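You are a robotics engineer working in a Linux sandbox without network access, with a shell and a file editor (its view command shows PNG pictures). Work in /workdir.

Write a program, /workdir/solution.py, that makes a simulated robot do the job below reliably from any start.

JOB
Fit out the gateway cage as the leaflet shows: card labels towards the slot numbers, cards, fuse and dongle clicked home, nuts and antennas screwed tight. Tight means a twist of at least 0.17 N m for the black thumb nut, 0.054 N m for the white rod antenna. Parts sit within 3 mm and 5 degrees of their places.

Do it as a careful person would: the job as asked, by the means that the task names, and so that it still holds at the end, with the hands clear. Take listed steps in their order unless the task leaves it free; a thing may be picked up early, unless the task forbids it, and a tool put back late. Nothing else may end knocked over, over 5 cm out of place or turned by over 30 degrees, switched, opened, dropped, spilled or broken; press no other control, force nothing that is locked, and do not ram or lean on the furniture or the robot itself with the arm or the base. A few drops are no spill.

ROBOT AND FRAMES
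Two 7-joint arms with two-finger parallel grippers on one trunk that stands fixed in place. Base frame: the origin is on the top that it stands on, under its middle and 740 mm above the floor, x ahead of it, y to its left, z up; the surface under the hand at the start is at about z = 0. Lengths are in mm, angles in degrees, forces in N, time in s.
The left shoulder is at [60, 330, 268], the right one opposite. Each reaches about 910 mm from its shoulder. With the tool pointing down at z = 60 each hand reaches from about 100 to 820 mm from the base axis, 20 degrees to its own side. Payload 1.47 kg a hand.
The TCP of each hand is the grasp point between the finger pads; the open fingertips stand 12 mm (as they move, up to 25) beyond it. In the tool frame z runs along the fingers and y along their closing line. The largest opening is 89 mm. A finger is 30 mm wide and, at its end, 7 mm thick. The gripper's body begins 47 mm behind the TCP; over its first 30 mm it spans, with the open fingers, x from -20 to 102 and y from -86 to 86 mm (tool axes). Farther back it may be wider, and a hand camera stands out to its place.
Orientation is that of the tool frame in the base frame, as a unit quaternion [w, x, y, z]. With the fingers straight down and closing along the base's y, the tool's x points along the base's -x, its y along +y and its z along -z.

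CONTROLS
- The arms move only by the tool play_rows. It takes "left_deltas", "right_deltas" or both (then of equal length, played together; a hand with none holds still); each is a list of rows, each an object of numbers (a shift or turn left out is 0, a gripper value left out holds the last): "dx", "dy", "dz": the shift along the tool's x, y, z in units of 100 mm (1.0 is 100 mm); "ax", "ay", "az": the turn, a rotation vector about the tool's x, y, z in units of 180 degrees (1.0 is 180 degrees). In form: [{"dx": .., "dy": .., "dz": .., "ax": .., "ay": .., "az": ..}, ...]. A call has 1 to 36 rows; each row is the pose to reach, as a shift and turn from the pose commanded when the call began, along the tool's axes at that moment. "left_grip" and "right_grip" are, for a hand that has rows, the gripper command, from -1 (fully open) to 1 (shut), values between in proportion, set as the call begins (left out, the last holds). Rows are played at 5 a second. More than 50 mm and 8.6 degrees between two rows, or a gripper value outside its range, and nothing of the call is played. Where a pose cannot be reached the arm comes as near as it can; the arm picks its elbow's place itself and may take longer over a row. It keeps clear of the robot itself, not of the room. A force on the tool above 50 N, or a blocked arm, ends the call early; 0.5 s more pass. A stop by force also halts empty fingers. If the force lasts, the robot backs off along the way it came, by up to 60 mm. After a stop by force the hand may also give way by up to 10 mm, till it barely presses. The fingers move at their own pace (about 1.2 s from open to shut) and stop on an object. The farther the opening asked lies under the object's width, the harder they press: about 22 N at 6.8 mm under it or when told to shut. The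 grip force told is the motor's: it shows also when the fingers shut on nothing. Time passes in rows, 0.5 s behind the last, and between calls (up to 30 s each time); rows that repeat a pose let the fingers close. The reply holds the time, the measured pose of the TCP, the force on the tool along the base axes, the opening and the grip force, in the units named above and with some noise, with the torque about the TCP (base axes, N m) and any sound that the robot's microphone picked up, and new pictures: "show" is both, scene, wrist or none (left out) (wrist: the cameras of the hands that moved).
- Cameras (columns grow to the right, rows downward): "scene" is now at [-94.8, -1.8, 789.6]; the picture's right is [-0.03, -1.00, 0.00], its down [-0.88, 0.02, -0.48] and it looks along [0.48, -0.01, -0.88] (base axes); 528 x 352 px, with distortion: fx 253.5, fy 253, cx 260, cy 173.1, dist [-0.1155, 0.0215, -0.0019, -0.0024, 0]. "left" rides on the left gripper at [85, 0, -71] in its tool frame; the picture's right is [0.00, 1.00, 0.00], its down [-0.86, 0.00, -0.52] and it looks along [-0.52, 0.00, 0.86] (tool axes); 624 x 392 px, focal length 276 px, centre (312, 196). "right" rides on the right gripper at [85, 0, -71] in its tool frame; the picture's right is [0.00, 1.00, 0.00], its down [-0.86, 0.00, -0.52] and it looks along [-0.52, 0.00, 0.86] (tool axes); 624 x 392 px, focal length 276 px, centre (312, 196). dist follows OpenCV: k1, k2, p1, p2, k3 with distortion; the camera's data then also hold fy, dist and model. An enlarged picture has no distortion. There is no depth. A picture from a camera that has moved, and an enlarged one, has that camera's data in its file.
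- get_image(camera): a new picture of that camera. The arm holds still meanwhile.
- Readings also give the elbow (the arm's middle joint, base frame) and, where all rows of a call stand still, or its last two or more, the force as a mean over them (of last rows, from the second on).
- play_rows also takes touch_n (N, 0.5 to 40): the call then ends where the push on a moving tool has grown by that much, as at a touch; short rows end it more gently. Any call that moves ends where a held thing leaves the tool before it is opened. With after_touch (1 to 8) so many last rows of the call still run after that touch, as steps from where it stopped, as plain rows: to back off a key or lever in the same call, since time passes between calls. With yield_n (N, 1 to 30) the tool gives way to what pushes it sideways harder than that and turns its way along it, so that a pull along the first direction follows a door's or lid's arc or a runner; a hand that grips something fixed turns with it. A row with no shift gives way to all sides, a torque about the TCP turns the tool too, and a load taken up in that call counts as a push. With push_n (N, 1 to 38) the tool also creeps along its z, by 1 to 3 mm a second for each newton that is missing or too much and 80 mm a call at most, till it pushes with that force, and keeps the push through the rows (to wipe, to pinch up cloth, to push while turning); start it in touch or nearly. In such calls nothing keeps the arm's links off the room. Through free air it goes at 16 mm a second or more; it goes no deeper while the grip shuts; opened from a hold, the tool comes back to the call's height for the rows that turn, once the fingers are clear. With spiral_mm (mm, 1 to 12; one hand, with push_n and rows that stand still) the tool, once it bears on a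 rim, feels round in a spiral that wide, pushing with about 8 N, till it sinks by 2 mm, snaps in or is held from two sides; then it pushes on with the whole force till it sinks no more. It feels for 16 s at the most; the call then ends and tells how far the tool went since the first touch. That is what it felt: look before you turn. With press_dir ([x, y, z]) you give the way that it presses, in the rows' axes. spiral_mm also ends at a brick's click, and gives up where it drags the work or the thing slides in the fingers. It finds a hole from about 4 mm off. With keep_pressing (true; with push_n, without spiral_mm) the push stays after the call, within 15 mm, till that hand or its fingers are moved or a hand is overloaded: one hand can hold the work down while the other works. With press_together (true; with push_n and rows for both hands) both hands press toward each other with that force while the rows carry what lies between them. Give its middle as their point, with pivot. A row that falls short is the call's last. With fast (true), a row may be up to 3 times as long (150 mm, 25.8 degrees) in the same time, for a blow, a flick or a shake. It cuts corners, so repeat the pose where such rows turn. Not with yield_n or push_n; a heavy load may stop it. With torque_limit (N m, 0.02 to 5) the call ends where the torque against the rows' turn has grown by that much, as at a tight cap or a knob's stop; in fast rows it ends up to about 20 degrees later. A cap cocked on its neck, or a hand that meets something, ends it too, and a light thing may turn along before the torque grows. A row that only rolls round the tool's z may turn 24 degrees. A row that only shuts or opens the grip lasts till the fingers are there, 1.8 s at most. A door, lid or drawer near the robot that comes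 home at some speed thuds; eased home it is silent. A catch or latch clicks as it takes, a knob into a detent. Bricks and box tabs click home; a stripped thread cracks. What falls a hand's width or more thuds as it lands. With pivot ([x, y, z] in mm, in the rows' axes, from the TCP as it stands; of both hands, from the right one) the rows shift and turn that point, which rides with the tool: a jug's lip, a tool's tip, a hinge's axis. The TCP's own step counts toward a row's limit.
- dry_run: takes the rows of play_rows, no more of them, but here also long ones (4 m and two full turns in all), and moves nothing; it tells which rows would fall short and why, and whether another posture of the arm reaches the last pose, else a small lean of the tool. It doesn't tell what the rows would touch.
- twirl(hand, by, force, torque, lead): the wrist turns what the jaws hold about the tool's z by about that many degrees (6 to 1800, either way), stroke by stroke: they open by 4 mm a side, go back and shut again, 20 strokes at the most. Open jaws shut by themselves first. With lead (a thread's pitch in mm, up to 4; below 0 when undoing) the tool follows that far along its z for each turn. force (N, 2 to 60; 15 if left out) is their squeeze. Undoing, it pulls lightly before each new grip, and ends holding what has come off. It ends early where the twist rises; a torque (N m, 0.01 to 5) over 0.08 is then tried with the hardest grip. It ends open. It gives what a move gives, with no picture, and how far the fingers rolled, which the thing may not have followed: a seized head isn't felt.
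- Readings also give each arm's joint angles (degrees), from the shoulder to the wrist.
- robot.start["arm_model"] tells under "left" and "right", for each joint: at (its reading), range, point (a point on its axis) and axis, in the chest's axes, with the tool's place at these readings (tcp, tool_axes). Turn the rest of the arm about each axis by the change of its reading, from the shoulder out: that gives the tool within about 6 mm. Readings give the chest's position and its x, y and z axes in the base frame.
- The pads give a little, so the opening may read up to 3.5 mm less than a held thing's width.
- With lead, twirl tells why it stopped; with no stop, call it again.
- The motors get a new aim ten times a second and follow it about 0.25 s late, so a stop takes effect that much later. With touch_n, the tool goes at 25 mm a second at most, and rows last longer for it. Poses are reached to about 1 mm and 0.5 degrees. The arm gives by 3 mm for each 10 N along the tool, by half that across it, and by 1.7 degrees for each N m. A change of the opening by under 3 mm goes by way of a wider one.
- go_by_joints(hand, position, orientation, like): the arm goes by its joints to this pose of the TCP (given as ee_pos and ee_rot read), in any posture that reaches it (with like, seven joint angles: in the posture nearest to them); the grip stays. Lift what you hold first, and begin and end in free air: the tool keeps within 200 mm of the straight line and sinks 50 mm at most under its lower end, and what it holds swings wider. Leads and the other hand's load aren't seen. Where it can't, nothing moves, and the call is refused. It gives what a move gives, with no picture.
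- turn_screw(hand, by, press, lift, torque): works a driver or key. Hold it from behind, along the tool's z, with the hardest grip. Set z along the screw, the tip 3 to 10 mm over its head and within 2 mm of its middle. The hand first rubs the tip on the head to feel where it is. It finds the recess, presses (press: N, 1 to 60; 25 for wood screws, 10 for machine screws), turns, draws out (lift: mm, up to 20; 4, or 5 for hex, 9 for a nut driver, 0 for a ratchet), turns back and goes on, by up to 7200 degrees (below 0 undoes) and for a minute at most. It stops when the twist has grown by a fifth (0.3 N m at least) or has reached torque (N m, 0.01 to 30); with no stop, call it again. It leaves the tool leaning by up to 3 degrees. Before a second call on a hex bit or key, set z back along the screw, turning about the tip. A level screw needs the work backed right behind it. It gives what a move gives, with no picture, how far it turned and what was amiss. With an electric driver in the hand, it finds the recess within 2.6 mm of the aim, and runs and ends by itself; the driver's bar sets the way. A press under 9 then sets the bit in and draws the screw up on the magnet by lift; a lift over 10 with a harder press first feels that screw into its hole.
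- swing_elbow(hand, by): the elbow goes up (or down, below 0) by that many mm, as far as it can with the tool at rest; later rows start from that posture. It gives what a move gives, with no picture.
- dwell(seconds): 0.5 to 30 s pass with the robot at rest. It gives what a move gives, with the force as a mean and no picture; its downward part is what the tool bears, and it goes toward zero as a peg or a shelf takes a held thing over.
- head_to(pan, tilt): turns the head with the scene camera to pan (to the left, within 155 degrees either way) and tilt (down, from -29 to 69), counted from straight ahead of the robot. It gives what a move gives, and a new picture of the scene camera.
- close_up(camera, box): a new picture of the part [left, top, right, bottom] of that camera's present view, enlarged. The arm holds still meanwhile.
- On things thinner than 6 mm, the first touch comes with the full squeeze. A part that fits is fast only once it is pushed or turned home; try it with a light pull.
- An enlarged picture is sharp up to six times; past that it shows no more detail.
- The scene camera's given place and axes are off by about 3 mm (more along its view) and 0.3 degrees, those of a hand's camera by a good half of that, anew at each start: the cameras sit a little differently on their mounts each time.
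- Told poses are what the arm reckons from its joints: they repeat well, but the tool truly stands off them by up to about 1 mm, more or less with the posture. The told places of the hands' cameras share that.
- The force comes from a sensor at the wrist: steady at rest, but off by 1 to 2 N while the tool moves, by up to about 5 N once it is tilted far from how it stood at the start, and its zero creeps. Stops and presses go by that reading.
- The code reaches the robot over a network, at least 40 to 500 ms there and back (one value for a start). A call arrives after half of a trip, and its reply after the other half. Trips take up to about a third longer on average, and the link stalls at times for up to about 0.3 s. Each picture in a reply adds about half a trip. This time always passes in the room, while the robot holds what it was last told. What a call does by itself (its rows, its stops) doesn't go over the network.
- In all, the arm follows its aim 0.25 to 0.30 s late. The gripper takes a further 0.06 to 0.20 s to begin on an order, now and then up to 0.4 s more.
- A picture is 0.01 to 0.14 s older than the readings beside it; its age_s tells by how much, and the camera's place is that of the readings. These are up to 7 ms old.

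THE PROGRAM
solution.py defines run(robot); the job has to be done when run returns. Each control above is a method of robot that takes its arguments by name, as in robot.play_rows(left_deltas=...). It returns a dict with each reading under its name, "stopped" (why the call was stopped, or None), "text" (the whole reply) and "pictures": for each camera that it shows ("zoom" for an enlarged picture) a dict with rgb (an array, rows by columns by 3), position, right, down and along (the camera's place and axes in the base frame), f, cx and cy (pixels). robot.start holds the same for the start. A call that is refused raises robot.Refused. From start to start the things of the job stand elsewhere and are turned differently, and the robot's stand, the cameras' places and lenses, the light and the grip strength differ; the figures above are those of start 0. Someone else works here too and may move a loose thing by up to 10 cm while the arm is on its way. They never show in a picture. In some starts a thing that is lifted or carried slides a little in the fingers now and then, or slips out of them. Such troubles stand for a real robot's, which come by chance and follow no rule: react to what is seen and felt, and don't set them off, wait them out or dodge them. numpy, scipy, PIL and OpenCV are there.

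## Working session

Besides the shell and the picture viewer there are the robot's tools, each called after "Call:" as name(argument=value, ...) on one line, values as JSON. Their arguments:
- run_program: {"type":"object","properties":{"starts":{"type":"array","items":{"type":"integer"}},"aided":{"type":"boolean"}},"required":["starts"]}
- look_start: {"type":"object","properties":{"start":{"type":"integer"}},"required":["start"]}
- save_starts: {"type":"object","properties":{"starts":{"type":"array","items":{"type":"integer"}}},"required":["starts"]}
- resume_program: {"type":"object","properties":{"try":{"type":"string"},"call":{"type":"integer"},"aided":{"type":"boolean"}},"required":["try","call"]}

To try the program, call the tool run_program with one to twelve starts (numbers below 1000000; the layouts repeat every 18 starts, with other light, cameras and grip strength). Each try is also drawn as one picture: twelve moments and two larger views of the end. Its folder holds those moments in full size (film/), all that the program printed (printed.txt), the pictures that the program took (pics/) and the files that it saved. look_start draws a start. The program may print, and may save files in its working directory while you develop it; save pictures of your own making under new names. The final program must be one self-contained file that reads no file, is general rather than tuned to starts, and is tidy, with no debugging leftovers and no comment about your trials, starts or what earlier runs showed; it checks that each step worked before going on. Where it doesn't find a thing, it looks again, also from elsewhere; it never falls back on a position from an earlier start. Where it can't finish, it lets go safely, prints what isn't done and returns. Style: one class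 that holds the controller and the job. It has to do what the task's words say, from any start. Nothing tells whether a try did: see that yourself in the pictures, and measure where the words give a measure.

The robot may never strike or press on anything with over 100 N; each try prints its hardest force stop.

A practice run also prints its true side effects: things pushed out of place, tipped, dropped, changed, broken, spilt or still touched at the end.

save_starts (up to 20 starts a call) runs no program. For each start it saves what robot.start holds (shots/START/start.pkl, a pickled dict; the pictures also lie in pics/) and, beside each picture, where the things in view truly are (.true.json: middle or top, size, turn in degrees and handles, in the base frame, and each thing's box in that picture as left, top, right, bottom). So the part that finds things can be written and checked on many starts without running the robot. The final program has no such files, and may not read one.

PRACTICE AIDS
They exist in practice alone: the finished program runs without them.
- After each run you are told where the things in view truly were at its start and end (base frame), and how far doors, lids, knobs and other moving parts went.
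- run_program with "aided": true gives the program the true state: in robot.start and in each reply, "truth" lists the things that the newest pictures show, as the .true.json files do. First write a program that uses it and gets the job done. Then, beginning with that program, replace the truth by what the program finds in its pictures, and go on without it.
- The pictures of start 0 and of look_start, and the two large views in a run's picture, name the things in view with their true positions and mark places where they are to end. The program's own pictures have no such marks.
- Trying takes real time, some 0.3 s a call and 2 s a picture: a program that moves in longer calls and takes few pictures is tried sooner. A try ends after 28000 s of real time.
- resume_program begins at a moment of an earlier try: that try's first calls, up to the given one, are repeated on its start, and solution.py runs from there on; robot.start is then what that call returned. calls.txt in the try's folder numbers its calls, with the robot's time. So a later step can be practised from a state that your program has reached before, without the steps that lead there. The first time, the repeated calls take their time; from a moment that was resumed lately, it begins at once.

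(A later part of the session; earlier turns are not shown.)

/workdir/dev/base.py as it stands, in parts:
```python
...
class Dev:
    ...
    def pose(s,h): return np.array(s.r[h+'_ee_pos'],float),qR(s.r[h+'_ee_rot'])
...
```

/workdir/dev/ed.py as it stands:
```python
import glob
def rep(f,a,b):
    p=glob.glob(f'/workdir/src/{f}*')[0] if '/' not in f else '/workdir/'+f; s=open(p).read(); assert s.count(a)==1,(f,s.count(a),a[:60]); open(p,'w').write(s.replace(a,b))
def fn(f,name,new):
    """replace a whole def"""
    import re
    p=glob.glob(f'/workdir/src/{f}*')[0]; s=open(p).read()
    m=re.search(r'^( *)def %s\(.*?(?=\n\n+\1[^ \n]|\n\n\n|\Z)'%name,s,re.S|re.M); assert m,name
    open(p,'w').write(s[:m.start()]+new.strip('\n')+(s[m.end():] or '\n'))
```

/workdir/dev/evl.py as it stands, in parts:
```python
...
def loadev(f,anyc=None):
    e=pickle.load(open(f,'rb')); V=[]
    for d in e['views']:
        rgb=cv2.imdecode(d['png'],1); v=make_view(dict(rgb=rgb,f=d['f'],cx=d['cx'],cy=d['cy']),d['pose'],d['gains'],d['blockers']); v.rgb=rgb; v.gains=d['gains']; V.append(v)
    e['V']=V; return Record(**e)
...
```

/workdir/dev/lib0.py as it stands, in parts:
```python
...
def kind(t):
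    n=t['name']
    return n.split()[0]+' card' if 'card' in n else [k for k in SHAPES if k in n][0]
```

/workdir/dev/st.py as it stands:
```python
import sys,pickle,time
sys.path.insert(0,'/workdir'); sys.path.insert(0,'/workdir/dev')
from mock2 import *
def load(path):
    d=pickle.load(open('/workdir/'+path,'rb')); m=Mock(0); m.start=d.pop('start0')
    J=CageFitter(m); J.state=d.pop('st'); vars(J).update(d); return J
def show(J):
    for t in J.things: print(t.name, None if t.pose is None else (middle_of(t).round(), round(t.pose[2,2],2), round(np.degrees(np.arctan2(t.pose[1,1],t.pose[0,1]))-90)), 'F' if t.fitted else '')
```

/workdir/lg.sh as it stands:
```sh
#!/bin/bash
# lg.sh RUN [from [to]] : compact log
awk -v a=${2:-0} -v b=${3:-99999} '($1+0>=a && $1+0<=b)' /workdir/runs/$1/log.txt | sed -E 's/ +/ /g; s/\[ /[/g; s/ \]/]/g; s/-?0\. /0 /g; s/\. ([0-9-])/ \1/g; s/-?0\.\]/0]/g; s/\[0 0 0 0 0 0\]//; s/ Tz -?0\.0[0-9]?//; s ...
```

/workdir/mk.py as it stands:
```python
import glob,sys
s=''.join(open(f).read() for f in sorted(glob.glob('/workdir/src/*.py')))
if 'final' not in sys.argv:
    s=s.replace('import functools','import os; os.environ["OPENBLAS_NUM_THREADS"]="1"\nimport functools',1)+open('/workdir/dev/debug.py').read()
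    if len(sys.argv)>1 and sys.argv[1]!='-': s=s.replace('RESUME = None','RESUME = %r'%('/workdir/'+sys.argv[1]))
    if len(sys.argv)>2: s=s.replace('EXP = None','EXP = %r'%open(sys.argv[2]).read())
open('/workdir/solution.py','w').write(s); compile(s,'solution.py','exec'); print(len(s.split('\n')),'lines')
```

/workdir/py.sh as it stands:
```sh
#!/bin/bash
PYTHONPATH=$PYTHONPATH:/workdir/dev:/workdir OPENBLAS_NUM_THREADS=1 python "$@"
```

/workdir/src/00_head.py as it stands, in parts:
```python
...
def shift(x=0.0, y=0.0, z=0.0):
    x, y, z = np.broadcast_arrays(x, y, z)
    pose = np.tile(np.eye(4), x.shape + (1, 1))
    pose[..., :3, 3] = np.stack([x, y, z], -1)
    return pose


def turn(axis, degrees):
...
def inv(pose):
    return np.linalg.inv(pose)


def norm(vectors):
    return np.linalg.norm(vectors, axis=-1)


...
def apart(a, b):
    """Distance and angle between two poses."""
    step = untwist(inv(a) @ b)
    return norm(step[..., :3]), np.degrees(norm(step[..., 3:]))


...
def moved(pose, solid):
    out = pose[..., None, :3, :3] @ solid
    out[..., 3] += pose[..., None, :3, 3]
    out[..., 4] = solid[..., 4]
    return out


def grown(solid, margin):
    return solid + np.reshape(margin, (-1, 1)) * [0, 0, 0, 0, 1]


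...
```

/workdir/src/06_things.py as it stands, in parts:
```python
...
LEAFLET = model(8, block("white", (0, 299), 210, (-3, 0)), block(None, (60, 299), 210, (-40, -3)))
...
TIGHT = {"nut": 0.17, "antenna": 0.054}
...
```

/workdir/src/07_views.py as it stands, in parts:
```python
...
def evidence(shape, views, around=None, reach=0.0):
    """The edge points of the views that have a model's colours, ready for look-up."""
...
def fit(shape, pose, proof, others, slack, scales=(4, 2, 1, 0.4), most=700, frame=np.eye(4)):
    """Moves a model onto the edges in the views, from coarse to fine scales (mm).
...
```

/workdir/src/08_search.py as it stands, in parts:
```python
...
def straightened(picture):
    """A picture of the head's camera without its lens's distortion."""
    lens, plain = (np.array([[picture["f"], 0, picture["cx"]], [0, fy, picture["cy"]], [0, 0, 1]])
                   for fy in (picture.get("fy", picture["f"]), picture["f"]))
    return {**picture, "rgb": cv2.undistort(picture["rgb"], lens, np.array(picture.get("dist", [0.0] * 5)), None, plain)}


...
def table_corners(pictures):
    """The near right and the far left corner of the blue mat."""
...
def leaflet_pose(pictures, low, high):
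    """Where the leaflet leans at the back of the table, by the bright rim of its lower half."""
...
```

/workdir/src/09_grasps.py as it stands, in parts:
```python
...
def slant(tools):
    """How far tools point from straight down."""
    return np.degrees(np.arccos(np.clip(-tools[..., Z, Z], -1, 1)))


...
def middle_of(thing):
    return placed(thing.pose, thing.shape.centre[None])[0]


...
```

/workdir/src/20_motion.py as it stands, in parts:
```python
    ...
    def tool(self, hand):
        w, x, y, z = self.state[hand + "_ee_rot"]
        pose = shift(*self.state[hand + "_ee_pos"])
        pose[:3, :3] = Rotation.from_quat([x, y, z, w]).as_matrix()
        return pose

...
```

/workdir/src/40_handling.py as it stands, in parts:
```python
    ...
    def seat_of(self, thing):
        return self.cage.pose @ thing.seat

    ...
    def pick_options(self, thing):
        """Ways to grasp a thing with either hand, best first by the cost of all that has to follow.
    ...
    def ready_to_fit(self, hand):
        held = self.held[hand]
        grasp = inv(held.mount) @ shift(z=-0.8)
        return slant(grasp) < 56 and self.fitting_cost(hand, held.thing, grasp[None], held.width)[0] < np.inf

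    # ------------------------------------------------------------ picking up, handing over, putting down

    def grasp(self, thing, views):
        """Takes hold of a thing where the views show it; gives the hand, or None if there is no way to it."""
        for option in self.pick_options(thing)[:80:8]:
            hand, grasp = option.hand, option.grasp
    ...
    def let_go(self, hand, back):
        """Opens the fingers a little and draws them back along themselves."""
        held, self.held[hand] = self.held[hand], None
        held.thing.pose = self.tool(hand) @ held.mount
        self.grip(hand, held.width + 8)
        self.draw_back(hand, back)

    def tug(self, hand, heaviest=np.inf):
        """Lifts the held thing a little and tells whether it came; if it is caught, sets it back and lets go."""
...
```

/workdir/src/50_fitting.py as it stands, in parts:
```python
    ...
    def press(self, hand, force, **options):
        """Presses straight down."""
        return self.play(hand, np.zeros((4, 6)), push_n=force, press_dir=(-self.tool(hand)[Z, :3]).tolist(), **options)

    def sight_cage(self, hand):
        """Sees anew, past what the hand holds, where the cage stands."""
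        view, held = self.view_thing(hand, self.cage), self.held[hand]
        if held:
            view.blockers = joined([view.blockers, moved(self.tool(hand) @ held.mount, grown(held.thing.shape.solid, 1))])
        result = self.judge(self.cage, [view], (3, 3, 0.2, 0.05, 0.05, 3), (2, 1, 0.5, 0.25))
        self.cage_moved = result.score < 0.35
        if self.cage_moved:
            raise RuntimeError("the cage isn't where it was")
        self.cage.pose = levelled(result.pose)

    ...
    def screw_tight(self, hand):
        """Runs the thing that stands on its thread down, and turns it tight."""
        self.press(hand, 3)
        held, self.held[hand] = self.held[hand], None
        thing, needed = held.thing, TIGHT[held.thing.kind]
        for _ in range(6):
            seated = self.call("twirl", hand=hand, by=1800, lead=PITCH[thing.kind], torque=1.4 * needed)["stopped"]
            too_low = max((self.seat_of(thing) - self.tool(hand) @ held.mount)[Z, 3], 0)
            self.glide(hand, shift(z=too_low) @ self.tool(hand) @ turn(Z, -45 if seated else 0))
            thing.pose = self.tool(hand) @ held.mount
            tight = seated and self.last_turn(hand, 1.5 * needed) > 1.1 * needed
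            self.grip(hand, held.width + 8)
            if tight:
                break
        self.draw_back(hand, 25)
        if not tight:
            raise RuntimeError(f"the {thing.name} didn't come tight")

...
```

```bash
cd /workdir; cat src/07_views.py
```

```text
# ---------------------------------------------------------------- pictures

EDGE_TURN = 10.0    # weight of an edge's direction against its place in a look-up
SHEET = 2000.0      # spacing that keeps views and colours apart in a look-up
UNHIDDEN = 15       # the bit of a pixel that the robot doesn't cover
MAT = np.array([86.0, 110.0, 122.0])


def white_balance(pictures):
    """Gains that bring the table's mat to its usual colour."""
    pixels = np.vstack([picture["rgb"][::6, ::6].reshape(-1, 3) for picture in pictures]) + 1.0
    blueness = pixels[:, 2] / pixels[:, 0]
    gains = MAT / np.median(pixels[blueness > np.percentile(blueness, 60)], 0)
    return np.clip(gains / gains[1], 0.88, 1.12) * np.clip(gains[1], 0.8, 1.25)


def colour_bits(image):
    """For each pixel, one bit for each colour of the palette that it may be."""
    hue, saturation, value = cv2.split(cv2.cvtColor(image, cv2.COLOR_RGB2HSV))
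    hue = (hue + 30) % 360 - 30
    bits = np.zeros(hue.shape, np.uint16)
    for bit, (name, (h0, h1, s0, s1, v0, v1)) in enumerate(PALETTE.items()):
        match = (hue >= h0) & (hue <= h1) & (saturation >= s0) & (saturation <= s1) & (value >= v0) & (value <= v1)
        if name == "black":
            match |= (saturation < 0.16) & (value < 92)
        bits |= match.astype(np.uint16) << bit
    return bits


def edge_bits(inside, outside):
    """The colours that an edge may bound: metal mirrors any, black shines grey and white is shaded."""
    value = inside.max(1)
    dull = np.ptp(inside, axis=1) < 0.16 * value
    return (colour_bits(np.vstack([inside, np.zeros((1, 3), np.float32)])[None])[0, :-1] | 1 << METAL | 1 << GREY
            | (dull & (value < np.minimum(outside.max(1), 130))) << BLACK
            | (dull & (value > 70) | (inside.min(1) > outside.min(1) + 25)) << WHITE)


def camera_pose(picture):
    pose = shift(*picture["position"])
    axes = np.column_stack([picture["right"], picture["down"], picture["along"]])
    pose[:3, :3] = Rotation.from_matrix(axes).as_matrix()
    return pose


def pixels_at(image, uv):
    """Interpolated pixel values at a list of picture points."""
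    count = len(uv)
    grid = np.resize(uv.astype(np.float32), (count // 1024 + 1, 1024, 2))
    values = cv2.remap(image, grid, None, cv2.INTER_LINEAR, borderMode=cv2.BORDER_REPLICATE)
    return values.reshape((-1,) + image.shape[2:])[:count]


def make_view(picture, pose, gains, blockers):
    """A picture with its colour classes and its edge points, each listed once for either side."""
    image = cv2.GaussianBlur(picture["rgb"].astype(np.float32), (0, 0), 0.9)
    gx, gy = (cv2.Scharr(image, cv2.CV_32F, *order, scale=1 / 32) for order in ((1, 0), (0, 1)))
    xx, yy, xy = dot(gx, gx), dot(gy, gy), dot(gx, gy)
    strength = np.sqrt((xx + yy + np.hypot(xx - yy, 2 * xy)) / 6)
    rows, columns = np.nonzero(strength[2:-2, 2:-2] > 1.2 + 3.5 * np.percentile(strength[::4, ::4], 25))
    at = (rows + 2, columns + 2)
    angle = np.arctan2(2 * xy[at], xx[at] - yy[at]) / 2
    uv, normal = np.column_stack(at[::-1]), np.column_stack([np.cos(angle), np.sin(angle)])
    here, before, after = strength[at], pixels_at(strength, uv - normal), pixels_at(strength, uv + normal)
    crest = (here > before) & (here >= after)
    offset = (after - before)[crest] / (2 * (2 * here - before - after)[crest])
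    uv, normal = uv[crest] + offset[:, None] * normal[crest], normal[crest]
    uv, normal = np.vstack([uv, uv]), np.vstack([normal, -normal])
    image *= gains
    inside, outside = pixels_at(image, uv - 2 * normal), pixels_at(image, uv + 2 * normal)
    view = Record(pose=pose, eye=pose[:3, 3], f=picture["f"], centre=np.array([picture["cx"], picture["cy"]]) - 0.5,
                  size=np.array(image.shape[1::-1]), blockers=blockers,
                  edges=np.column_stack([uv, EDGE_TURN * normal]), edge_colours=edge_bits(inside, outside))
    free = ~hidden(view.eye, view.eye + 700 * rays_of(view, 8), blockers)
    view.colours = (colour_bits(image) | 1 << UNHIDDEN) * full_size(view, free.astype(np.uint8))
    return view


def rays_of(view, step):
    """Lines of sight through a grid of pixels."""
    grid = (np.stack(np.meshgrid(*[np.arange(step / 2 - 0.5, n, step) for n in view.size]), -1) - view.centre) / view.f
    return rotated(view.pose, unit(np.dstack([grid, np.ones(grid.shape[:2])])))


def full_size(view, grid):
    return cv2.resize(grid, view.size, interpolation=cv2.INTER_NEAREST)


def lowest_seen(view, solid):
    """For each pixel, the height down to which it looks steeply and past the boxes."""
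    rays = 1000 * rays_of(view, 4)
    heights = view.eye[Z] + rays[..., Z] * free_share(view.eye, view.eye + rays, solid)
    return full_size(view, np.where(rays[..., Z] < -620, heights, np.inf).astype(np.float32))


def project(view, points):
    """Picture points, depths, and whether they fall inside the picture."""
    local = (points - view.eye) @ view.pose[:3, :3]
    depth = np.maximum(local[..., Z], 1.0)
    uv = view.centre + view.f * local[..., :2] / depth[..., None]
    return uv, depth, ((uv > 3) & (uv < view.size - 4)).all(-1) & (depth > 20)


def in_the_way(eye, centre, radius, solid):
    """Those boxes that may hide part of a ball from the eye."""
    half = solid[..., 4] + radius
    start, end = (dot(np.swapaxes(solid[..., :3], 1, 2), (point - solid[..., 3])[:, None]) for point in (eye, centre))
    pace = 1 / (end - start + 1e-12)
    enter, leave = (-start * pace - half * abs(pace)).max(1), (-start * pace + half * abs(pace)).min(1)
    return solid[np.maximum(enter, 0) < np.minimum(leave, 1)]


def outline(shape, pose, eye, others):
    """Edge points of a model that an eye sees, with their outward normals, in the model's frame."""
    edges, back = shape.edges, inv(pose)
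    local_eye = placed(back, eye[None])[0]
    sight = unit(local_eye - edges.point)
    front_a, front_b = dot(sight, edges.face_a) > 0, dot(sight, edges.face_b) > 0
    outward = unit(np.cross(edges.along, sight))
    outward[dot(outward, edges.face_a + edges.face_b) < 0] *= -1
    shown = np.where(edges.radius > 0, (front_a != front_b) | ~edges.face_a.any(1), front_a | front_b)
    index = np.flatnonzero(shown & (abs(dot(sight, edges.along)) < 0.97))
    points = edges.point[index] + edges.radius[index, None] * outward[index]
    others = in_the_way(eye, placed(pose, shape.centre[None])[0], shape.radius, others)
    free = ~hidden(local_eye, points, joined([shape.opaque, moved(back, others)]))
    return index[free], points[free], outward[index[free]]


def evidence(shape, views, around=None, reach=0.0):
    """The edge points of the views that have a model's colours, ready for look-up."""
    rows = [np.full((1, 4), -1e6)]
    for number, view in enumerate(views):
        near = True
        if around is not None:
            uv, depth, _ = project(view, around)
            near = norm(view.edges[:, :2] - uv) < 1.6 * view.f * reach / depth
        for colour in np.unique(shape.edges.colour):
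            chosen = near & (view.edge_colours >> colour & 1 > 0)
            rows.append(view.edges[chosen] + [SHEET * number, SHEET * colour, 0, 0])
    return Record(views=views, tree=cKDTree(np.vstack(rows), balanced_tree=False, compact_nodes=False))


def sightings(shape, pose, views, others, most):
    """The model's edge points that show in the views, as flat arrays."""
    rows, middle = [], placed(pose, shape.centre[None])[0]
    for number, view in enumerate(views):
        uv, depth, _ = project(view, middle)
        if (abs(uv - view.size / 2) < view.size / 2 + view.f * shape.radius / depth).all():
            index, points, outward = outline(shape, pose, view.eye, joined([others, view.blockers]))
            inside = project(view, placed(pose, points))[2]
            rows.append((np.full(inside.sum(), number), index[inside], points[inside], outward[inside]))
    if sum(len(row[0]) for row in rows) < 12:
        return None
    number, index, points, outward = map(np.concatenate, zip(*rows))
    keep = np.random.default_rng(0).permutation(len(number))[:most]
    number, index = number[keep], index[keep]
    return Record(view=number, index=index, point=points[keep], outward=outward[keep], total=len(points),
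                  sheet=SHEET * np.column_stack([number, shape.edges.colour[index]]),
                  camera=np.array([view.pose for view in views])[number],
                  f=np.array([view.f for view in views])[number],
                  centre=np.array([view.centre for view in views])[number])


def misfit(seen, pose, tree, reach):
    """How far out the nearest like edge lies from each sighted point (mm), and mm per pixel."""
    local = ((placed(pose, seen.point) - seen.camera[:, :3, 3])[:, None] @ seen.camera[:, :3, :3])[:, 0]
    normal = (rotated(pose, seen.outward)[:, None] @ seen.camera[:, :3, :2])[:, 0]
    depth = np.maximum(local[:, Z], 1.0)
    uv = seen.sheet + seen.centre + seen.f[:, None] * local[:, :2] / depth[:, None]
    pixel, normal = depth * norm(normal) / seen.f, unit(normal)
    distance, nearest = tree.query(np.column_stack([uv, EDGE_TURN * normal]),
                                   distance_upper_bound=6 + reach / np.median(pixel))
    found = tree.data[np.minimum(nearest, tree.n - 1)]
    across = dot(found[:, :2] - uv, normal)
    beside = norm(found[:, :2] - uv - across[:, None] * normal)
    alike = (np.isfinite(distance) & (dot(found[:, 2:], normal) > 0.87 * EDGE_TURN)
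             & (beside < 2 + 0.6 * reach / pixel))
    return np.where(alike, across * pixel, 1e3), pixel


def fit(shape, pose, proof, others, slack, scales=(4, 2, 1, 0.4), most=700, frame=np.eye(4)):
    """Moves a model onto the edges in the views, from coarse to fine scales (mm).

    slack is how far it may move along and about the axes of a frame within it (mm, degrees).
    """
    prior, axes = pose, frame[:3, :3].T
    strain = np.block([[axes, np.cross(frame[:3, 3], axes)], [np.zeros((3, 3)), np.degrees(axes)]]) / np.c_[list(slack)]
    stiffness = strain.T @ strain
    seen, seen_at = None, None
    for scale in scales:
        if seen is None or np.hypot(*apart(seen_at, pose)) > 3:
            seen, seen_at = sightings(shape, pose, proof.views, others, most), pose
        if seen is None:
            return Record(pose=pose, score=0.0, total=0, doubt=np.array(slack, float))
        slopes = np.column_stack([seen.outward, np.cross(seen.point, seen.outward)])
        for _ in range(6):
            error, pixel = misfit(seen, pose, proof.tree, 2.5 * scale)
            width = np.maximum(scale, 0.7 * pixel)
            weight = np.exp(-0.5 * (error / (1.3 * width)) ** 2) / width ** 2 * min(1, 100 / len(error))
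            curvature = slopes.T @ (weight[:, None] * slopes) + stiffness
            pull = slopes.T @ (weight * error) - stiffness @ untwist(inv(prior) @ pose)
            damping = np.diag(np.repeat([1, shape.radius ** 2], 3)) * 0.05 / scale ** 2
            step = np.linalg.solve(curvature + damping, pull)
            pose = pose @ twist(step)
            if norm(step[:3]) + shape.radius * norm(step[3:]) < 0.1 * scale:
                break
    error, pixel = misfit(seen, pose, proof.tree, 1.0)
    match = np.exp(-0.5 * (error / np.maximum(max(scales[-1], 0.5), 0.7 * pixel)) ** 2)
    doubt = np.sqrt(np.diag(np.linalg.inv(curvature))) * np.repeat([1, 180 / np.pi], 3)
    return Record(pose=pose, score=match.mean(), total=seen.total, doubt=doubt, seen=seen, match=match, error=error)



def mount_error(shape, pose, proof, others, slack):
    """How a camera truly sits against its told place, from its views of one thing all round."""
    stiffness = np.diag(1 / (np.array([*slack, 2, 2, 2, 0.3, 0.3, 0.3]) * np.tile(np.repeat([1, np.pi / 180], 3), 2)) ** 2)
    seen = sightings(shape, pose, proof.views, others, 4000)
    told, total = seen.camera, np.zeros(12)
    point, outward = (dot((inv(told) @ pose)[:, :3], np.column_stack([rows, np.full(len(rows), one)])[:, None])
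                      for rows, one in ((seen.point, 1), (seen.outward, 0)))
    slopes = np.column_stack([seen.outward, np.cross(seen.point, seen.outward), -outward, -np.cross(point, outward)])
    for scale in np.repeat([2, 1, 0.5, 0.3], 5):
        seen.camera = told @ twist(total[6:])
        error, pixel = misfit(seen, pose @ twist(total[:6]), proof.tree, 2.5 * scale)
        width = np.maximum(scale, 0.5 * pixel)
        weight = 0.2 * np.exp(-0.5 * (error / (1.3 * width)) ** 2) / width ** 2
        total += np.linalg.solve(slopes.T @ (weight[:, None] * slopes) + stiffness,
                                 slopes.T @ (weight * error) - stiffness @ total)
    return twist(total[6:]), pose @ twist(total[:6])
```

```bash
cd /workdir; W=150 ./lg.sh 032_start50 1058 1095 | grep -v REFUSED; echo; W=150 ./lg.sh 032_start47 996 1026 | grep -v REFUSED | grep -v "touch_n"; grep -n "doubt\|\.error\|\.match\|\.seen" src/*.py | cut -c1-120
```

```text
1058 2164 JUDGE cage 1 merit 0.65 score 0.70 n 2440 at [304.8 -44.7 52.] up 1.00 fc 0 moved [0.1 0 0.5 0 0 0]
1059 2168 l [-0.3 0 12.9 0 0 0] {touch_n: 4} @ [347.6 -56.6 147.6] F [0.1 0 -0.2] w 8.8 22.0 | row 8 (left hand): TOUCH 
1059 2168 OFF [0 0.4 6.1 -0.1 0.3 0.5]
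1060 2175 l  {push_n: 8, spiral_mm: 3.5} @ [347.7 -55.7 141.8] F [0.6 0.4 -0.5] w 8.8 21.6 | row 4 (left hand): it sank and bears again, or is held fr
1060 2175 OFF [0.5 0.1 0.3 0 0.6 0.5]
1061 2176 l [0 0 0.3 0 0 0] {touch_n: 7} @ [347.6 -55.7 141.8] F [0.3 0.3 -0.7] w 8.8 22.2
1061 2176 OFF [0.5 0.2 0.3 0 0.6 0.5]
1062 2178 l  {push_n: 6} @ [347.8 -56.2 141.4] F [-0.4 1.7 5.9] w 8.8 21.7
1062 2178 OFF [-0.2 0 -0.1 -0.1 0.7 0.5]
1063 2180 l  {push_n: 12} @ [347.9 -56.8 140.6] F [-2.6 3.2 12.4] w 9.2 21.8
1063 2180 OFF [-0.9 0.2 -0.9 0 0.8 0.3]
1064 2181 l  {push_n: 17} @ [348.6 -57.9 140.2] F [-3.1 4 17.5] w 9.2 22.2
1064 2181 OFF [-2.3 -0.4 -1.3 -0.1 0.9 0.3]
1065 2183 l  {push_n: 1} @ [348 -56.3 140.3] F [0.5 -2.1 1.6] w 9.2 22.1
1065 2183 OFF [-0.5 0 -1.2 0 0.9 0.3]
1066 2185 l  {g0.61} @ [347.8 -55.4 139.7] F [0.6 0.3 -0.5] w 17.2 0.2
1067 2187 l [0 0 -25 0 0 0]  @ [347.4 -55.4 164.9] F [0.8 0.3 -0.6] w 17.2 0.1
1069 2188 JUDGE dongle 1 merit 0.83 score 0.98 n 70 at [349.7 -56 104.7] up 1.00 fc 0 moved [0.2 -1.2 2.3 1 0.9 -0.5]
1069 2188 SAY the dongle doesnt sit in its place
1069 2188 DUMP cpu 158
1069 2188 PART dongle
1070 2192 . go_b l [6 -32 1 72 1 115 60]  @ [280.9 298.5 665.2] F [1.4 1.5 0.1] w 17.2 0.0 Tz -0.11
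1071 2194 . go_b r [31 -14 1 126 13 72 -1.]  @ [362.7 -86.3 262.7] F [0.9 0 0.1] w 26.0 0.0
1074 2200 . go_b r [52 -25 0 140 -7 60 -124.]  @ [298.3 -56.7 241.7] F [0.8 -0.2 0.2] w 26.0 0.0
1076 2201 JUDGE dongle 2 merit 0.72 score 0.78 n 140 at [348.8 -56.1 102.6] up 1.00 fc 0 moved [0.1 -0.6 0.2 0.1 1.4 -0.4]
1076 2201 PICK dongle 80 left cost 3 w 9 23 [0 0 27.] [0 0 -1.] [52.9 8.4 0 123.9 0.9 46.5 64.1]
1077 2206 . go_b r [-23 -32 0 72 -1 115 -59.]  @ [262.2 -423.4 664.9] F [0.7 -0.3 -0.1] w 26.0 0.1
1078 2207 l  {g0.48} @ [281.9 298 665.2] F [1.3 1.6 0.4] w 23.2 0.1 Tz -0.12
1079 2210 . go_b l [47 3 6 119 0 56 64.]  @ [349.3 -54.5 192.2] F [0.7 0.5 -0.5] w 23.2 0.0
1080 2212 l [-0.8 -0.6 25.3 0 -0.2 -0.3] {touch_n: 8} @ [348.4 -54 166.9] F [0.7 0.2 -0.3] w 23.2 0.1
1082 2214 JUDGE dongle 3 merit 0.77 score 0.82 n 210 at [348.7 -56.3 102.8] up 1.00 fc 0 moved [-0.1 0.1 0.2 0.1 -0.1 -1.3]
1082 2214 JUDGE dongle 1 merit 0.83 score 0.98 n 70 at [348.8 -56.4 103.2] up 1.00 fc 0 moved [0 0 0.4 0.1 -0.3 0.4]
1083 2216 l [0.2 1.2 7.4 0.3 -0.2 1.2] {touch_n: 8} @ [348.5 -55.7 159.8] F [0.5 0 -0.6] w 23.2 0.2
1084 2219 l [0.4 -0.2 27.3 -0.1 0.1 0.3] {touch_n: 5} @ [348.4 -55.7 131.4] F [0.6 0.1 -0.4] w 23.2 0.0
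1085 2220 l [0.4 0.3 -1.1 -0.1 0.1 -0.3]  @ [349.3 -56.5 132.8] F [0.4 0.3 -0.6] w 23.2 0.1
1086 2222 l  {g1.0} @ [349.2 -56.1 132.5] F [0.3 1.8 -0.3] w 9.2 22.0
1087 2223 l [0 0 0.8 0 0 0] {touch_n: 7} @ [349.1 -56 132.5] F [0.4 0.9 -0.6] w 9.2 22.1
1087 2223 OFF [0 -0.4 0.8 0.3 0.8 -1.6]
1088 2224 l  {push_n: 6} @ [349.2 -56.1 132.5] F [-1.3 2.9 5.3] w 9.2 21.5
1088 2224 OFF [-0.1 -0.5 0.8 0.3 0.8 -1.6]
1089 2226 l  {push_n: 12} @ [349.3 -56.4 132.4] F [-3.6 5.6 12.7] w 9.2 22.0
1089 2226 OFF [-0.4 -0.5 0.7 0.2 0.7 -1.5]
1090 2228 l  {push_n: 17} @ [349.6 -56.8 132.4] F [-5 7.1 16.5] w 9.2 21.6
1090 2228 OFF [-0.9 -0.6 0.7 0.4 0.8 -1.6]
1091 2230 l  {push_n: 1} @ [349.3 -56.3 132.5] F [0.5 1 0.2] w 9.2 21.9
1091 2230 OFF [-0.5 -0.5 0.8 0.3 0.9 -1.6]
1092 2231 l  {g0.61} @ [349.3 -56.2 131.4] F [0.4 0 -0.7] w 17.2 0.0
1093 2233 l [0 0 -25 0 0 0]  @ [349.4 -55.8 157.] F [0.5 0.1 -0.9] w 17.2 0.1
1095 2234 JUDGE dongle 1 merit 0.80 score 0.93 n 70 at [348.3 -57.4 102.2] up 1.00 fc 0 moved [-0.5 0 -0.2 -0.4 0.1 0.1]
1095 2234 SAY the dongle is fitted
1095 2234 DUMP cpu 160
1095 2234 PART antenna of slot 3

997 1952 . go_b r [48 -35 -8 126 9 98 -84.]  @ [231.5 -138.7 355.] F [0.5 -0.1 -0.9] w 27.6 0.0
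998 1954 . go_b r [37 -37 -2 92 0 133 -22.]  @ [178.2 -253.4 537.9] F [0.4 -0.1 -0.9] w 27.6 0.1
999 1958 . go_b r [-6 44 175 109 -52 140 -66.]  @ [51.1 -137.2 536.6] F [0.3 0.5 -0.7] w 27.6 0.1
1000 1962 . go_b r [140 -16 18 145 -4 94 -134.]  @ [-88.9 -243.2 173.4] F [0.4 0.3 -0.5] w 27.6 0.0
1002 1964 JUDGE fuse 2 merit 0.77 score 0.81 n 213 at [29.1 -221.8 17.3] up 1.00 fc 0 moved [-0.5 -0.2 -1.1 0.6 0.1 0]
1002 1964 PICK fuse 160 right cost 97 w 14 28 [0 -2.8 18.2] [0 -0.5 -0.9] [76.3 14.1 -20 157.4 -152.8 -40.2 0]
1003 1972 r  {g0.37} @ [-89 -243.1 173.6] F [0.2 0.2 -0.4] w 27.6 0.0
1004 1974 r  {g0.37} @ [-89 -243.1 173.6] F [0.1 0.2 -0.4] w 27.6 0.1
1005 1975 r  {g0.37} @ [-89 -243.1 173.6] F [0.3 0.2 -0.4] w 27.6 0.0
1006 1977 r  {g0.37} @ [-89 -243.1 173.6] F [0.3 0.2 -0.6] w 27.6 0.1
1007 1978 r  {g0.37} @ [-89 -243.1 173.6] F [0.2 0.2 -0.6] w 27.6 0.0
1008 1980 r  {g0.37} @ [-89 -243.1 173.6] F [0.2 0.3 -0.6] w 27.6 0.1
1009 1982 r  {g0.37} @ [-89 -243.1 173.6] F [0.2 0.2 -0.6] w 27.6 0.0
1010 1985 . go_b r [129 -39 3 162 -8 86 -16.]  @ [-2.2 -204.3 159.7] F [0.2 0.2 -0.7] w 27.6 0.1
1013 1991 JUDGE fuse 3 merit 0.73 score 0.77 n 324 at [28.9 -222.1 17.7] up 1.00 fc 0 moved [0.2 -0.6 0.4 -0.5 -0.2 0]
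1013 1991 JUDGE fuse 1 merit 0.85 score 0.96 n 110 at [28.8 -222.5 17.8] up 1.00 fc 0 moved [0.1 -0.2 0.1 0.3 0.2 0]
1016 1997 r  {g1.0} @ [13 -213.6 38.8] F [0.3 0.2 -0.5] w 14.0 27.7
1019 2004 r [-41.9 -0.3 -72.8 0 0 0]  @ [13.1 -214 163.1] F [0 0.2 -0.9] w 14.0 28.1
1021 2005 HOLD fuse score 0.94 n 66 fc 0 [0 0 -0.1 -1 -0.1 0.6]
1021 2005 SAY there is no way to the seat of the fuse
1022 2013 . go_b r [66 -64 2 161 -12 98 19.]  @ [157.5 -240.3 227.7] F [0.2 0.1 -0.8] w 14.0 28.0
1023 2015 . go_b r [58 -42 1 163 16 85 24.]  @ [76.8 -176.1 162.5] F [0.6 -0.2 -1.1] w 14.0 28.2
1026 2024 r  {g0.50} @ [76.6 -175.8 38.6] F [0.4 0 -0.9] w 21.6 0.0
src/07_views.py:195:            return Record(pose=pose, score=0.0, total=0, doubt=np.array(slack, float))
src/07_views.py:210:    doubt = np.sqrt(np.diag(np.linalg.inv(curvature))) * np.repeat([1, 180 / np.pi], 3)
src/07_views.py:211:    return Record(pose=pose, score=match.mean(), total=seen.total, doubt=doubt, seen=seen, match=mat
src/08_search.py:167:    (x, y, z), support = result.seen.point.T, result.match - 0.25
src/08_search.py:168:    sight = unit(placed(inv(pose), result.seen.camera[:, :3, 3]) - result.seen.point)
src/30_looking.py:122:        """Settles on the likeliest place of a thing in a survey, after a closer look where that i
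```

```bash
cd /workdir; cat > /tmp/e.py <<'E'
from ed import *
rep('07','total=0, doubt=np.array(slack, float))','total=0)')
rep('07','''    doubt = np.sqrt(np.diag(np.linalg.inv(curvature))) * np.repeat([1, 180 / np.pi], 3)
    return Record(pose=pose, score=match.mean(), total=seen.total, doubt=doubt, seen=seen, match=match, error=error)

''','''    return Record(pose=pose, score=match.mean(), total=seen.total, seen=seen, match=match)
''')
rep('50','''        self.press(hand, 3)
        held, self.held[hand] = self.held[hand], None
        thing, needed = held.thing, TIGHT[held.thing.kind]
''','''        held = self.held[hand]
        thing, needed = held.thing, TIGHT[held.thing.kind]
        axis = inv(self.seat_of(thing)) @ self.tool(hand)
        if norm(axis[:2, 3]) > 5 or slant(axis) > 7:
            self.let_go(hand, 25)
            raise RuntimeError(f"the {thing.name} isn't held along its thread")
        self.press(hand, 3)
        self.held[hand] = None
''')
E
./py.sh /tmp/e.py; python mk.py; cat dev/evl.py; cat > /tmp/a.py <<'E'
from evl import *
fs=[]
for f in sorted(glob.glob('/workdir/runs/03[02]*/ev/*_J1.pkl')+glob.glob('/workdir/runs/029*/ev/*_J1.pkl')):
    if int(os.path.basename(f)[:4])>750 and pickle.load(open(f,'rb'))['kind']=='cage': fs.append(f)
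print(len(fs)); open('/tmp/fs','w').write('\n'.join(fs))
E
./py.sh /tmp/a.py
```

```text
2070 lines
import sys; sys.path.insert(0,'/workdir/dev')
from pv import *
import glob
def loadev(f,anyc=None):
    e=pickle.load(open(f,'rb')); V=[]
    for d in e['views']:
        rgb=cv2.imdecode(d['png'],1); v=make_view(dict(rgb=rgb,f=d['f'],cx=d['cx'],cy=d['cy']),d['pose'],d['gains'],d['blockers']); v.rgb=rgb; v.gains=d['gains']; V.append(v)
    e['V']=V; return Record(**e)
def evs(run): return sorted(glob.glob(f'/workdir/runs/{run}/ev/*.pkl'),key=os.path.getmtime)
5
```

```bash
cd /workdir; cat > /tmp/a.py <<'E'
from evl import *
rng=np.random.default_rng(0)
for f in open('/tmp/fs').read().split():
    e=loadev(f); n=int(os.path.basename(f)[:4]); r=os.path.dirname(os.path.dirname(f))
    st=[s for s in sorted(glob.glob(r+'/state*.pkl')) if int(s[-8:-4])<n][-1]; shape=pickle.load(open(st,'rb'))['cage'].shape
    proof=evidence(shape,e.V)
    for scales in ((2,1,.5,.25),(4,2,1,.5,.25)):
        out=[]
        for d in (0,3,6,9):
            res=[]
            for a in np.arange(0,6.28,.785):
                q=fit(shape,e.pose@shift(d*np.cos(a),d*np.sin(a))@turn(Z,rng.normal()*d/4),proof,e.others,e.slack,scales,1500); res.append((apart(q.pose,e.pose)[0],q.score))
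            res=np.array(res); bad=res[:,0]>.7
            out.append('%d: bad %d %s'%(d,bad.sum(),res[bad,1].round(2).tolist()))
        print(f[14:],scales[0],out)
E
./py.sh /tmp/a.py
```

```text
029_start27/ev/0935_J1.pkl 2 ['0: bad 0 []', '3: bad 0 []', '6: bad 2 [0.25, 0.36]', '9: bad 5 [0.26, 0.37, 0.25, 0.24, 0.35]']
029_start27/ev/0935_J1.pkl 4 ['0: bad 0 []', '3: bad 0 []', '6: bad 0 []', '9: bad 0 []']
029_start27/ev/0940_J1.pkl 2 ['0: bad 0 []', '3: bad 0 []', '6: bad 1 [0.28]', '9: bad 7 [0.29, 0.17, 0.33, 0.18, 0.25, 0.33, 0.25]']
029_start27/ev/0940_J1.pkl 4 ['0: bad 0 []', '3: bad 0 []', '6: bad 0 []', '9: bad 1 [0.28]']
029_start27/ev/1115_J1.pkl 2 ['0: bad 0 []', '3: bad 0 []', '6: bad 0 []', '9: bad 6 [0.21, 0.38, 0.38, 0.22, 0.34, 0.23]']
029_start27/ev/1115_J1.pkl 4 ['0: bad 0 []', '3: bad 0 []', '6: bad 0 []', '9: bad 0 []']
029_start27/ev/1157_J1.pkl 2 ['0: bad 0 []', '3: bad 0 []', '6: bad 1 [0.34]', '9: bad 5 [0.1, 0.12, 0.17, 0.32, 0.34]']
029_start27/ev/1157_J1.pkl 4 ['0: bad 0 []', '3: bad 0 []', '6: bad 0 []', '9: bad 0 []']
029_start27/ev/1162_J1.pkl 2 ['0: bad 0 []', '3: bad 0 []', '6: bad 0 []', '9: bad 6 [0.18, 0.22, 0.12, 0.2, 0.31, 0.35]']
029_start27/ev/1162_J1.pkl 4 ['0: bad 0 []', '3: bad 0 []', '6: bad 0 []', '9: bad 0 []']
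```

```bash
cd /workdir; grep -h "JUDGE cage 1" runs/029*/log.txt runs/032*/log.txt | awk '{print $9}' | sort -n | uniq -c | head -8; cat > /tmp/e.py <<'E'
from ed import *
rep('50','(3, 3, 0.2, 0.05, 0.05, 3), (2, 1, 0.5, 0.25))','(3, 3, 0.2, 0.05, 0.05, 3), (4, 2, 1, 0.5, 0.25))')
E
./py.sh /tmp/e.py; python mk.py; cat dev/mock2.py | head -70
```

```text
      1 0.47
      3 0.48
      3 0.49
      2 0.50
      6 0.51
      9 0.52
      6 0.53
      4 0.54
2070 lines
"""kinematic check of the planning with true poses"""
import sys,os,pickle,time
sys.path.insert(0,'/workdir')
from solution import *
class Mock:
    class Refused(Exception): pass
    def __init__(s,n): s.start=pickle.load(open(f'/workdir/shots/{n}/start.pkl','rb'))
    def go_by_joints(s,hand,position,orientation,like):
        return {hand+'_ee_pos':position,hand+'_ee_rot':orientation,hand+'_joint angles':like,'stopped':None}
RM=pickle.load(open('/workdir/data/room.pkl','rb'))
import solution
def setup(n):
    J=CageFitter(Mock(n)); lo,hi,L=RM[n]
    solution.table_corners=lambda p:np.array([lo,hi]); solution.leaflet_pose=lambda *a:L; solution.straightened=lambda p:p
    J.robot.head_to=lambda **k:{'pictures':{'scene':0}}; J.size_up_room()
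    G=pickle.load(open(f'/workdir/data/gt{n}.pkl','rb'))
    for t in J.things:
        for i,g in enumerate(G):
            if g[0]==t.kind: t.pose=G.pop(i)[1]; break
    ox,oy=round((lo[0]+50)/50)*50,round((lo[1]+756)/50)*50
    J.trays[0].pose=shift(356+ox,225+oy)@turn(Z,-90);J.trays[1].pose=shift(356+ox,-345+oy)@turn(Z,-90)
    b=J.steps[9]; b.pose=shift(z=11.5)@levelled(b.pose)
    return J
def put(J,h,q):
    p=J.link_poses(h,q)[-1]; J.state.update(J.robot.go_by_joints(h,p[:3,3],np.roll(Rotation.from_matrix(p[:3,:3]).as_quat(),1),q))
def plan_all(J,n):
    out=[]; t0=time.time()
    for t in J.steps:
        if t.pose is None: continue
        try:
            O=J.pick_options(t)
            for o in O[:80:8]:
                J.park(OTHER[o.hand]); J.state[o.hand+'_gripper_width']=o.grasp.opening
                if J.travel(o.hand,o.joints[0]): break
            else: raise RuntimeError('NOPICK%d'%(len(O)))
            h=o.hand; put(J,h,o.joints[2]); J.held[h]=Record(thing=t,mount=inv(o.grasp.settled),width=o.grasp.width); J.state[h+'_gripper_width']=o.grasp.width; tag=h[0]+'%.0f'%o.cost+'f'*int(o.joints[1][5]<0)
            if not J.ready_to_fit(h):
                for a,b,g in itertools.islice(J.meetings(h),0,20,5):
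                    J.state[b.hand+'_gripper_width']=g.opening
                    if J.travel(h,a.joints[0]) and J.travel(b.hand,b.joints[0]): break
                else: raise RuntimeError('NOMEET '+tag)
                put(J,h,a.joints[1]);put(J,b.hand,b.joints[1]);J.held[h]=None;J.held[b.hand]=Record(thing=t,mount=inv(g.pose),width=g.width);J.park(h);h=b.hand;tag+='>%.0f'%(a.cost+b.cost)
            elif slant(o.grasp.pose)>1: tag+='/%.0f'%slant(o.grasp.pose)
            J.rise=lambda h:0; J.carry_over(h)
            if t.kind in TIGHT:
                J.held[h]=None; t.pose=J.seat_of(t)@shift(z=4); O=J.pick_options(t); tag+='T'+(O[0].hand[0]+'%.0f'%O[0].cost if O else '!!')
        except RuntimeError as e: tag='!!%s %s'%(e,middle_of(t).round())
        out.append(t.kind[:3]+':'+tag); J.held=dict.fromkeys(HANDS); t.pose=None; t.fitted=True; J.cage.shape=combined(J.cage.shape,t.shape,t.seat)
    print(n,' '.join(out),'t%.0f'%(time.time()-t0),flush=True)
if __name__=='__main__':
  for n in map(int,sys.argv[1:]): plan_all(setup(n),n)
```

```bash
cd /workdir; cat > /tmp/e.py <<'E'
from ed import *
rep('50','result.score < 0.35','result.score < 0.38')
E
./py.sh /tmp/e.py; python mk.py; sed -i 's/lo,hi,L=RM\[n\]$/lo,hi,L=RM[n]; L=shift(-3,0,4)@L@turn(Y,54-LEAFLET_SLOPE)/' dev/mock2.py; (timeout 570 ./py.sh dev/mock2.py 0 1 2 3 4 5 6 7 8 > /tmp/m1 &  timeout 570 ./py.sh dev/mock2.py 9 10 11 12 13 14 15 16 17 > /tmp/m2; wait); cat /tmp/m1 /tmp/m2
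```

```text
2070 lines
0 fan:r22 fil:r26 gre:l77>13 red:r21 bla:r43 yel:l21 ora:l17 blu:r72>8 gre:l25 loc:r36 nut:l26Tr18 nut:r45Tl18 fus:r14 don:l34/15 ant:l14Tr15 ant:l15Tl14 t32
1 fan:r17 fil:r23 gre:l102>10 red:r75>18 bla:r83>11 yel:l86>14 ora:l18 blu:l17 gre:r95>9 loc:r54 nut:l24Tl19 nut:l25Tl16 fus:r127>8 don:r36/15 ant:r77Tl15 ant:r67Tl15 t30
2 fan:r54/15 fil:r65/15 gre:r110>13 red:r78>15 bla:r83>8 yel:l142>32 ora:l99>18 blu:l18 gre:l24 loc:r46 nut:l19Tl16 nut:l24Tl18 fus:l24/15 don:r45/15 ant:l65/15Tl22 ant:r71Tl15 t30
3 fan:r25 fil:r26 gre:r35/15 red:r80>13 bla:r70>10 yel:r101>12 ora:l15 blu:l20 gre:r88>13 loc:l65 nut:l21Tl17 nut:l48Tl19 fus:r30/15 don:r37/15 ant:l65/15Tl13 t22
4 fan:r20 fil:r23 gre:r92>17 red:l20 bla:r72>8 yel:r136>8 ora:r89>12 blu:r106>9 gre:l21 loc:r62 nut:r19Tl18 nut:r59Tl18 fus:r15 don:r29/15 ant:r75Tl15 ant:r65Tl15 t24
5 fan:r33/15 fil:r24 gre:r80>17 red:l19 bla:r120f>14 yel:r85>14 ora:l15 blu:r77>12 gre:r77>10 loc:r54 nut:r21Tl18 nut:l23Tl16 fus:r17 don:r36/15 ant:l65/15Tl13 t21
6 fan:l36/15 fil:r34 gre:r55/15 red:r78>67 bla:r162f>78 yel:l27 ora:r86>23 blu:l18 gre:r78>12 loc:l71 nut:r37Tl18 nut:l24Tl18 fus:r25 don:r44/15 ant:l68/15Tl17 ant:r86/15Tr51 t28
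7 fan:r18 fil:r27 gre:r91>12 red:!!NOPICK0 [208. 281.  17.] bla:r83>14 yel:l90>7 ora:l21 blu:r18 gre:r75>13 loc:r32 nut:l76/15Tr19 nut:r27Tl18 fus:l37/15 don:l15 ant:l13Tl13 ant:l14Tl13 t24
8 fan:r32/15 fil:r39/15 gre:l98>10 red:l22 bla:r114>10 yel:r124/45 ora:r18 blu:r16 gre:l88>15 loc:r30 nut:r74Tl18 nut:l20Tr18 fus:r99>8 don:l33/15 ant:l74>19Tl15 t29
9 fan:r72f fil:r23 gre:l77>37 red:l22 bla:l79>13 yel:l22 ora:r72>8 blu:r75>11 gre:l21 loc:r54 nut:r21Tl18 nut:l42Tl15 fus:r23 don:r36/15 ant:r75Tl15 ant:r68Tl15 t34
10 fan:r20 fil:r26 gre:l117>13 red:r79>8 bla:r22 yel:r74>13 ora:l77>16 blu:r78>14 gre:l93>7 loc:r38 nut:l21Tr18 nut:l18Tl17 fus:l29/15 don:l34/15 ant:l14Tr15 t24
11 fan:r27 fil:r45 gre:l71>15 red:r23 bla:l98>12 yel:l164>11 ora:r17 blu:r23 gre:r94>8 loc:r35 nut:r82/15Tl25 nut:r75/15Tr16 fus:r99f/30 don:l21 ant:l20Tr16 ant:l15Tl13 t32
12 fan:l19 fil:r27 gre:r91>7 red:l21 bla:r18 yel:r79>9 ora:r72>9 blu:r91>14 gre:l84>10 loc:r38 nut:l63fTr18 nut:l18Tl16 fus:r43/15 don:l34/15 ant:l14Tr15 t22
13 fan:r33/15 fil:r32/15 gre:l110>22 red:l87>58 bla:l83>9 yel:l89>15 ora:l24 blu:l31 gre:l129>23 loc:l101 nut:l101/15Tl102 nut:l35Tr19 fus:l25 don:l20 ant:r16Tr13 ant:l16Tl14 t30
14 fan:r50/15 fil:r26 gre:l77>17 red:r21 bla:!!NOPICK0 [ 477. -105.   17.] yel:l31 ora:l20 blu:l18 gre:l27 loc:r39 nut:r21Tr18 fus:l57/30 don:l34/15 ant:l15Tr15 ant:l15Tr16 t18
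15 fan:l27 fil:r25 gre:l77>7 red:l133f>32 bla:r77>15 yel:l84>15 ora:l19 blu:r93>14 gre:l117>15 loc:l106 nut:l80/15Tr19 nut:r23Tr15 fus:r14 don:l15 ant:l13Tl13 ant:l14Tl13 t25
16 fan:r26 fil:r27 gre:r84>6 red:l22 bla:l97>34 yel:r86>8 ora:l17 blu:r74>16 gre:l22 loc:r42 nut:l32Tl15 nut:l17Tl15 fus:l26/15 don:r55/15 ant:l65/15Tl16 t22
17 fan:r25 fil:r28 gre:r98f>14 red:l20 bla:r39 yel:l95>16 ora:r82>15 blu:r82>34 gre:l21 loc:l66 nut:l26Tl16 nut:l42Tl16 fus:r31 don:r36/15 ant:l65/15Tl15 ant:r74Tl15 t25
```

```bash
cd /workdir; grep -E "black card" runs/032_start50/log.txt | cut -c1-200| head -8; cat > /tmp/a.py <<'E'
from st import *
import glob,json
from PIL import Image
for r in sorted(glob.glob('runs/029*')+glob.glob('runs/032*')):
    pics=[]
    for f in sorted(glob.glob(r+'/pics/00[123]_scene.json')):
        j=json.load(open(f)); j['rgb']=np.array(Image.open(f[:-4]+'png').convert('RGB')); pics.append(straightened(j))
    low,high=table_corners(pics); P=leaflet_pose(pics,low,high); out=[]
    for f in sorted(glob.glob(r+'/state*.pkl')):
        J=load(f); t=next((t for t in J.steps if not t.fitted),None)
        if t is None or t.pose is None or middle_of(t)[0]<P[0,3]-110 or abs(middle_of(t)[1]-P[1,3])>330: continue
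        res=[]
        for new in (0,1):
            if new: J.room[4:6]=grown(moved(P,LEAFLET.solid),8)
            O=J.pick_options(t); res.append('%d/%.0f'%(len(O),O[0].cost if O else 0))
        out.append((t.kind[:3],(middle_of(t)-P[:3,3]).round().astype(int).tolist(),*res))
    print(r[5:],out,flush=True)
E
timeout 570 ./py.sh /tmp/a.py | tr -d "'"
```

```text
157 281 JUDGE black card of slot 4 2 merit 0.54 score 0.61 n 852 at [ 474.1 -104.3   16.6] up -0.03 fc 20 moved [  -1.5    0.6   -0.9    1.6    0.8 -179.8]
338 613 PART black card of slot 4
344 623 JUDGE black card of slot 4 2 merit 0.66 score 0.74 n 1023 at [ 474.  -104.6   16.4] up -0.04 fc 20 moved [-0.4  0.1 -0.2  0.4 -0.2  0.3]
344 623 PICK black card of slot 4 80 right cost 69 w 2.4 16.4 [  3.  -46.    1.2] [-1. -0. -0.] [ 33.8  26.1   0.  115.1  -4.6  42.5 -64.4]
349 634 JUDGE black card of slot 4 3 merit 0.69 score 0.77 n 1555 at [ 473.9 -104.7   16.6] up -0.04 fc 20 moved [ 0.1  0.1 -0.1 -0.  -0.3  0. ]
349 634 JUDGE black card of slot 4 1 merit 0.81 score 0.91 n 539 at [ 473.9 -104.7   17. ] up -0.05 fc 20 moved [ 0.3  0.1 -0.   0.  -0.2 -0.3]
358 652 HOLD black card of slot 4 score 0.95 n 198 fc 20 [ 0.2  0.3 -0.   0.3  0.   0.5]
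364 665 HOLD black card of slot 4 score 0.94 n 236 fc 20 [-0.4 -0.5 -0.  -0.1  2.3 -0.2]
029_start18 [(blu, [-57, 126, 8], 80/92, 80/92), (fus, [-56, -10, 13], 80/13, 80/13)]
029_start22 [(fan, [-37, -148, 41], 80/20, 80/21), (bla, [-93, -57, 7], 80/72, 80/72), (blu, [68, 284, 4], 80/105, 76/105)]
029_start23 [(blu, [-65, 34, 4], 80/78, 80/78)]
029_start25 [(fan, [-71, -66, 40], 80/17, 80/17), (bla, [31, -299, 4], 40/83, 40/85), (gre, [-72, 90, 4], 80/95, 80/95), (nut, [48, 265, 5], 40/38, 40/81)]
029_start27 [(gre, [-77, 56, 3], 80/77, 80/77)]
029_start29 [(gre, [-54, 91, 4], 80/75, 80/75), (yel, [94, 286, 3], 40/152, 40/152), (gre, [-75, -113, 4], 80/80, 80/80)]
029_start34 [(gre, [-41, -51, 4], 80/84, 80/111), (nut, [-26, 197, 4], 80/20, 80/30), (fus, [-105, -155, 17], 40/40, 40/40)]
029_start35 [(ora, [-95, 5, 4], 80/80, 80/80), (gre, [-101, -90, 4], 80/78, 80/104)]
032_start37 [(fan, [-60, -95, 40], 80/18, 80/18), (red, [-92, 77, 7], 80/75, 80/75)]
032_start38 [(bla, [-107, -111, 4], 80/83, 80/83), (yel, [101, 277, 4], 40/142, 40/142), (ora, [-73, 48, 4], 80/74, 80/74)]
032_start39 [(red, [-54, 24, 8], 80/79, 80/79), (gre, [8, 329, 4], 80/76, 80/76), (gre, [8, 330, 2], 80/85, 80/85)]
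032_start42 [(red, [-63, 150, 6], 80/100, 80/100), (nut, [-42, 252, 3], 80/19, 80/19), (ant, [-7, 302, 31], 80/61, 80/70)]
032_start44 [(gre, [45, 323, 4], 80/80, 78/93), (nut, [-108, 186, 5], 80/19, 80/19), (fus, [-33, -320, 3], 280/282, 280/282)]
032_start45 [(gre, [-77, 52, 4], 80/88, 80/88)]
032_start47 [(gre, [-46, 88, 5], 80/75, 80/80), (yel, [102, 283, 5], 40/152, 40/152), (gre, [-67, -115, 4], 80/76, 80/83), (ant, [-65, -77, 139], 80/13, 80/13)]
032_start49 [(red, [-78, -43, 4], 80/86, 80/86), (nut, [-46, 130, 4], 40/62, 40/62)]
032_start50 [(bla, [-55, -66, 13], 80/69, 80/74), (gre, [-108, -282, 20], 80/89, 80/89)]
032_start51 [(gre, [-69, 39, 4], 52/128, 52/128)]
```

```bash
cd /workdir
python mk.py; df -h . | tail -1
```

```text
2070 lines
/dev/vda        252G   18G   64G  22% /
```

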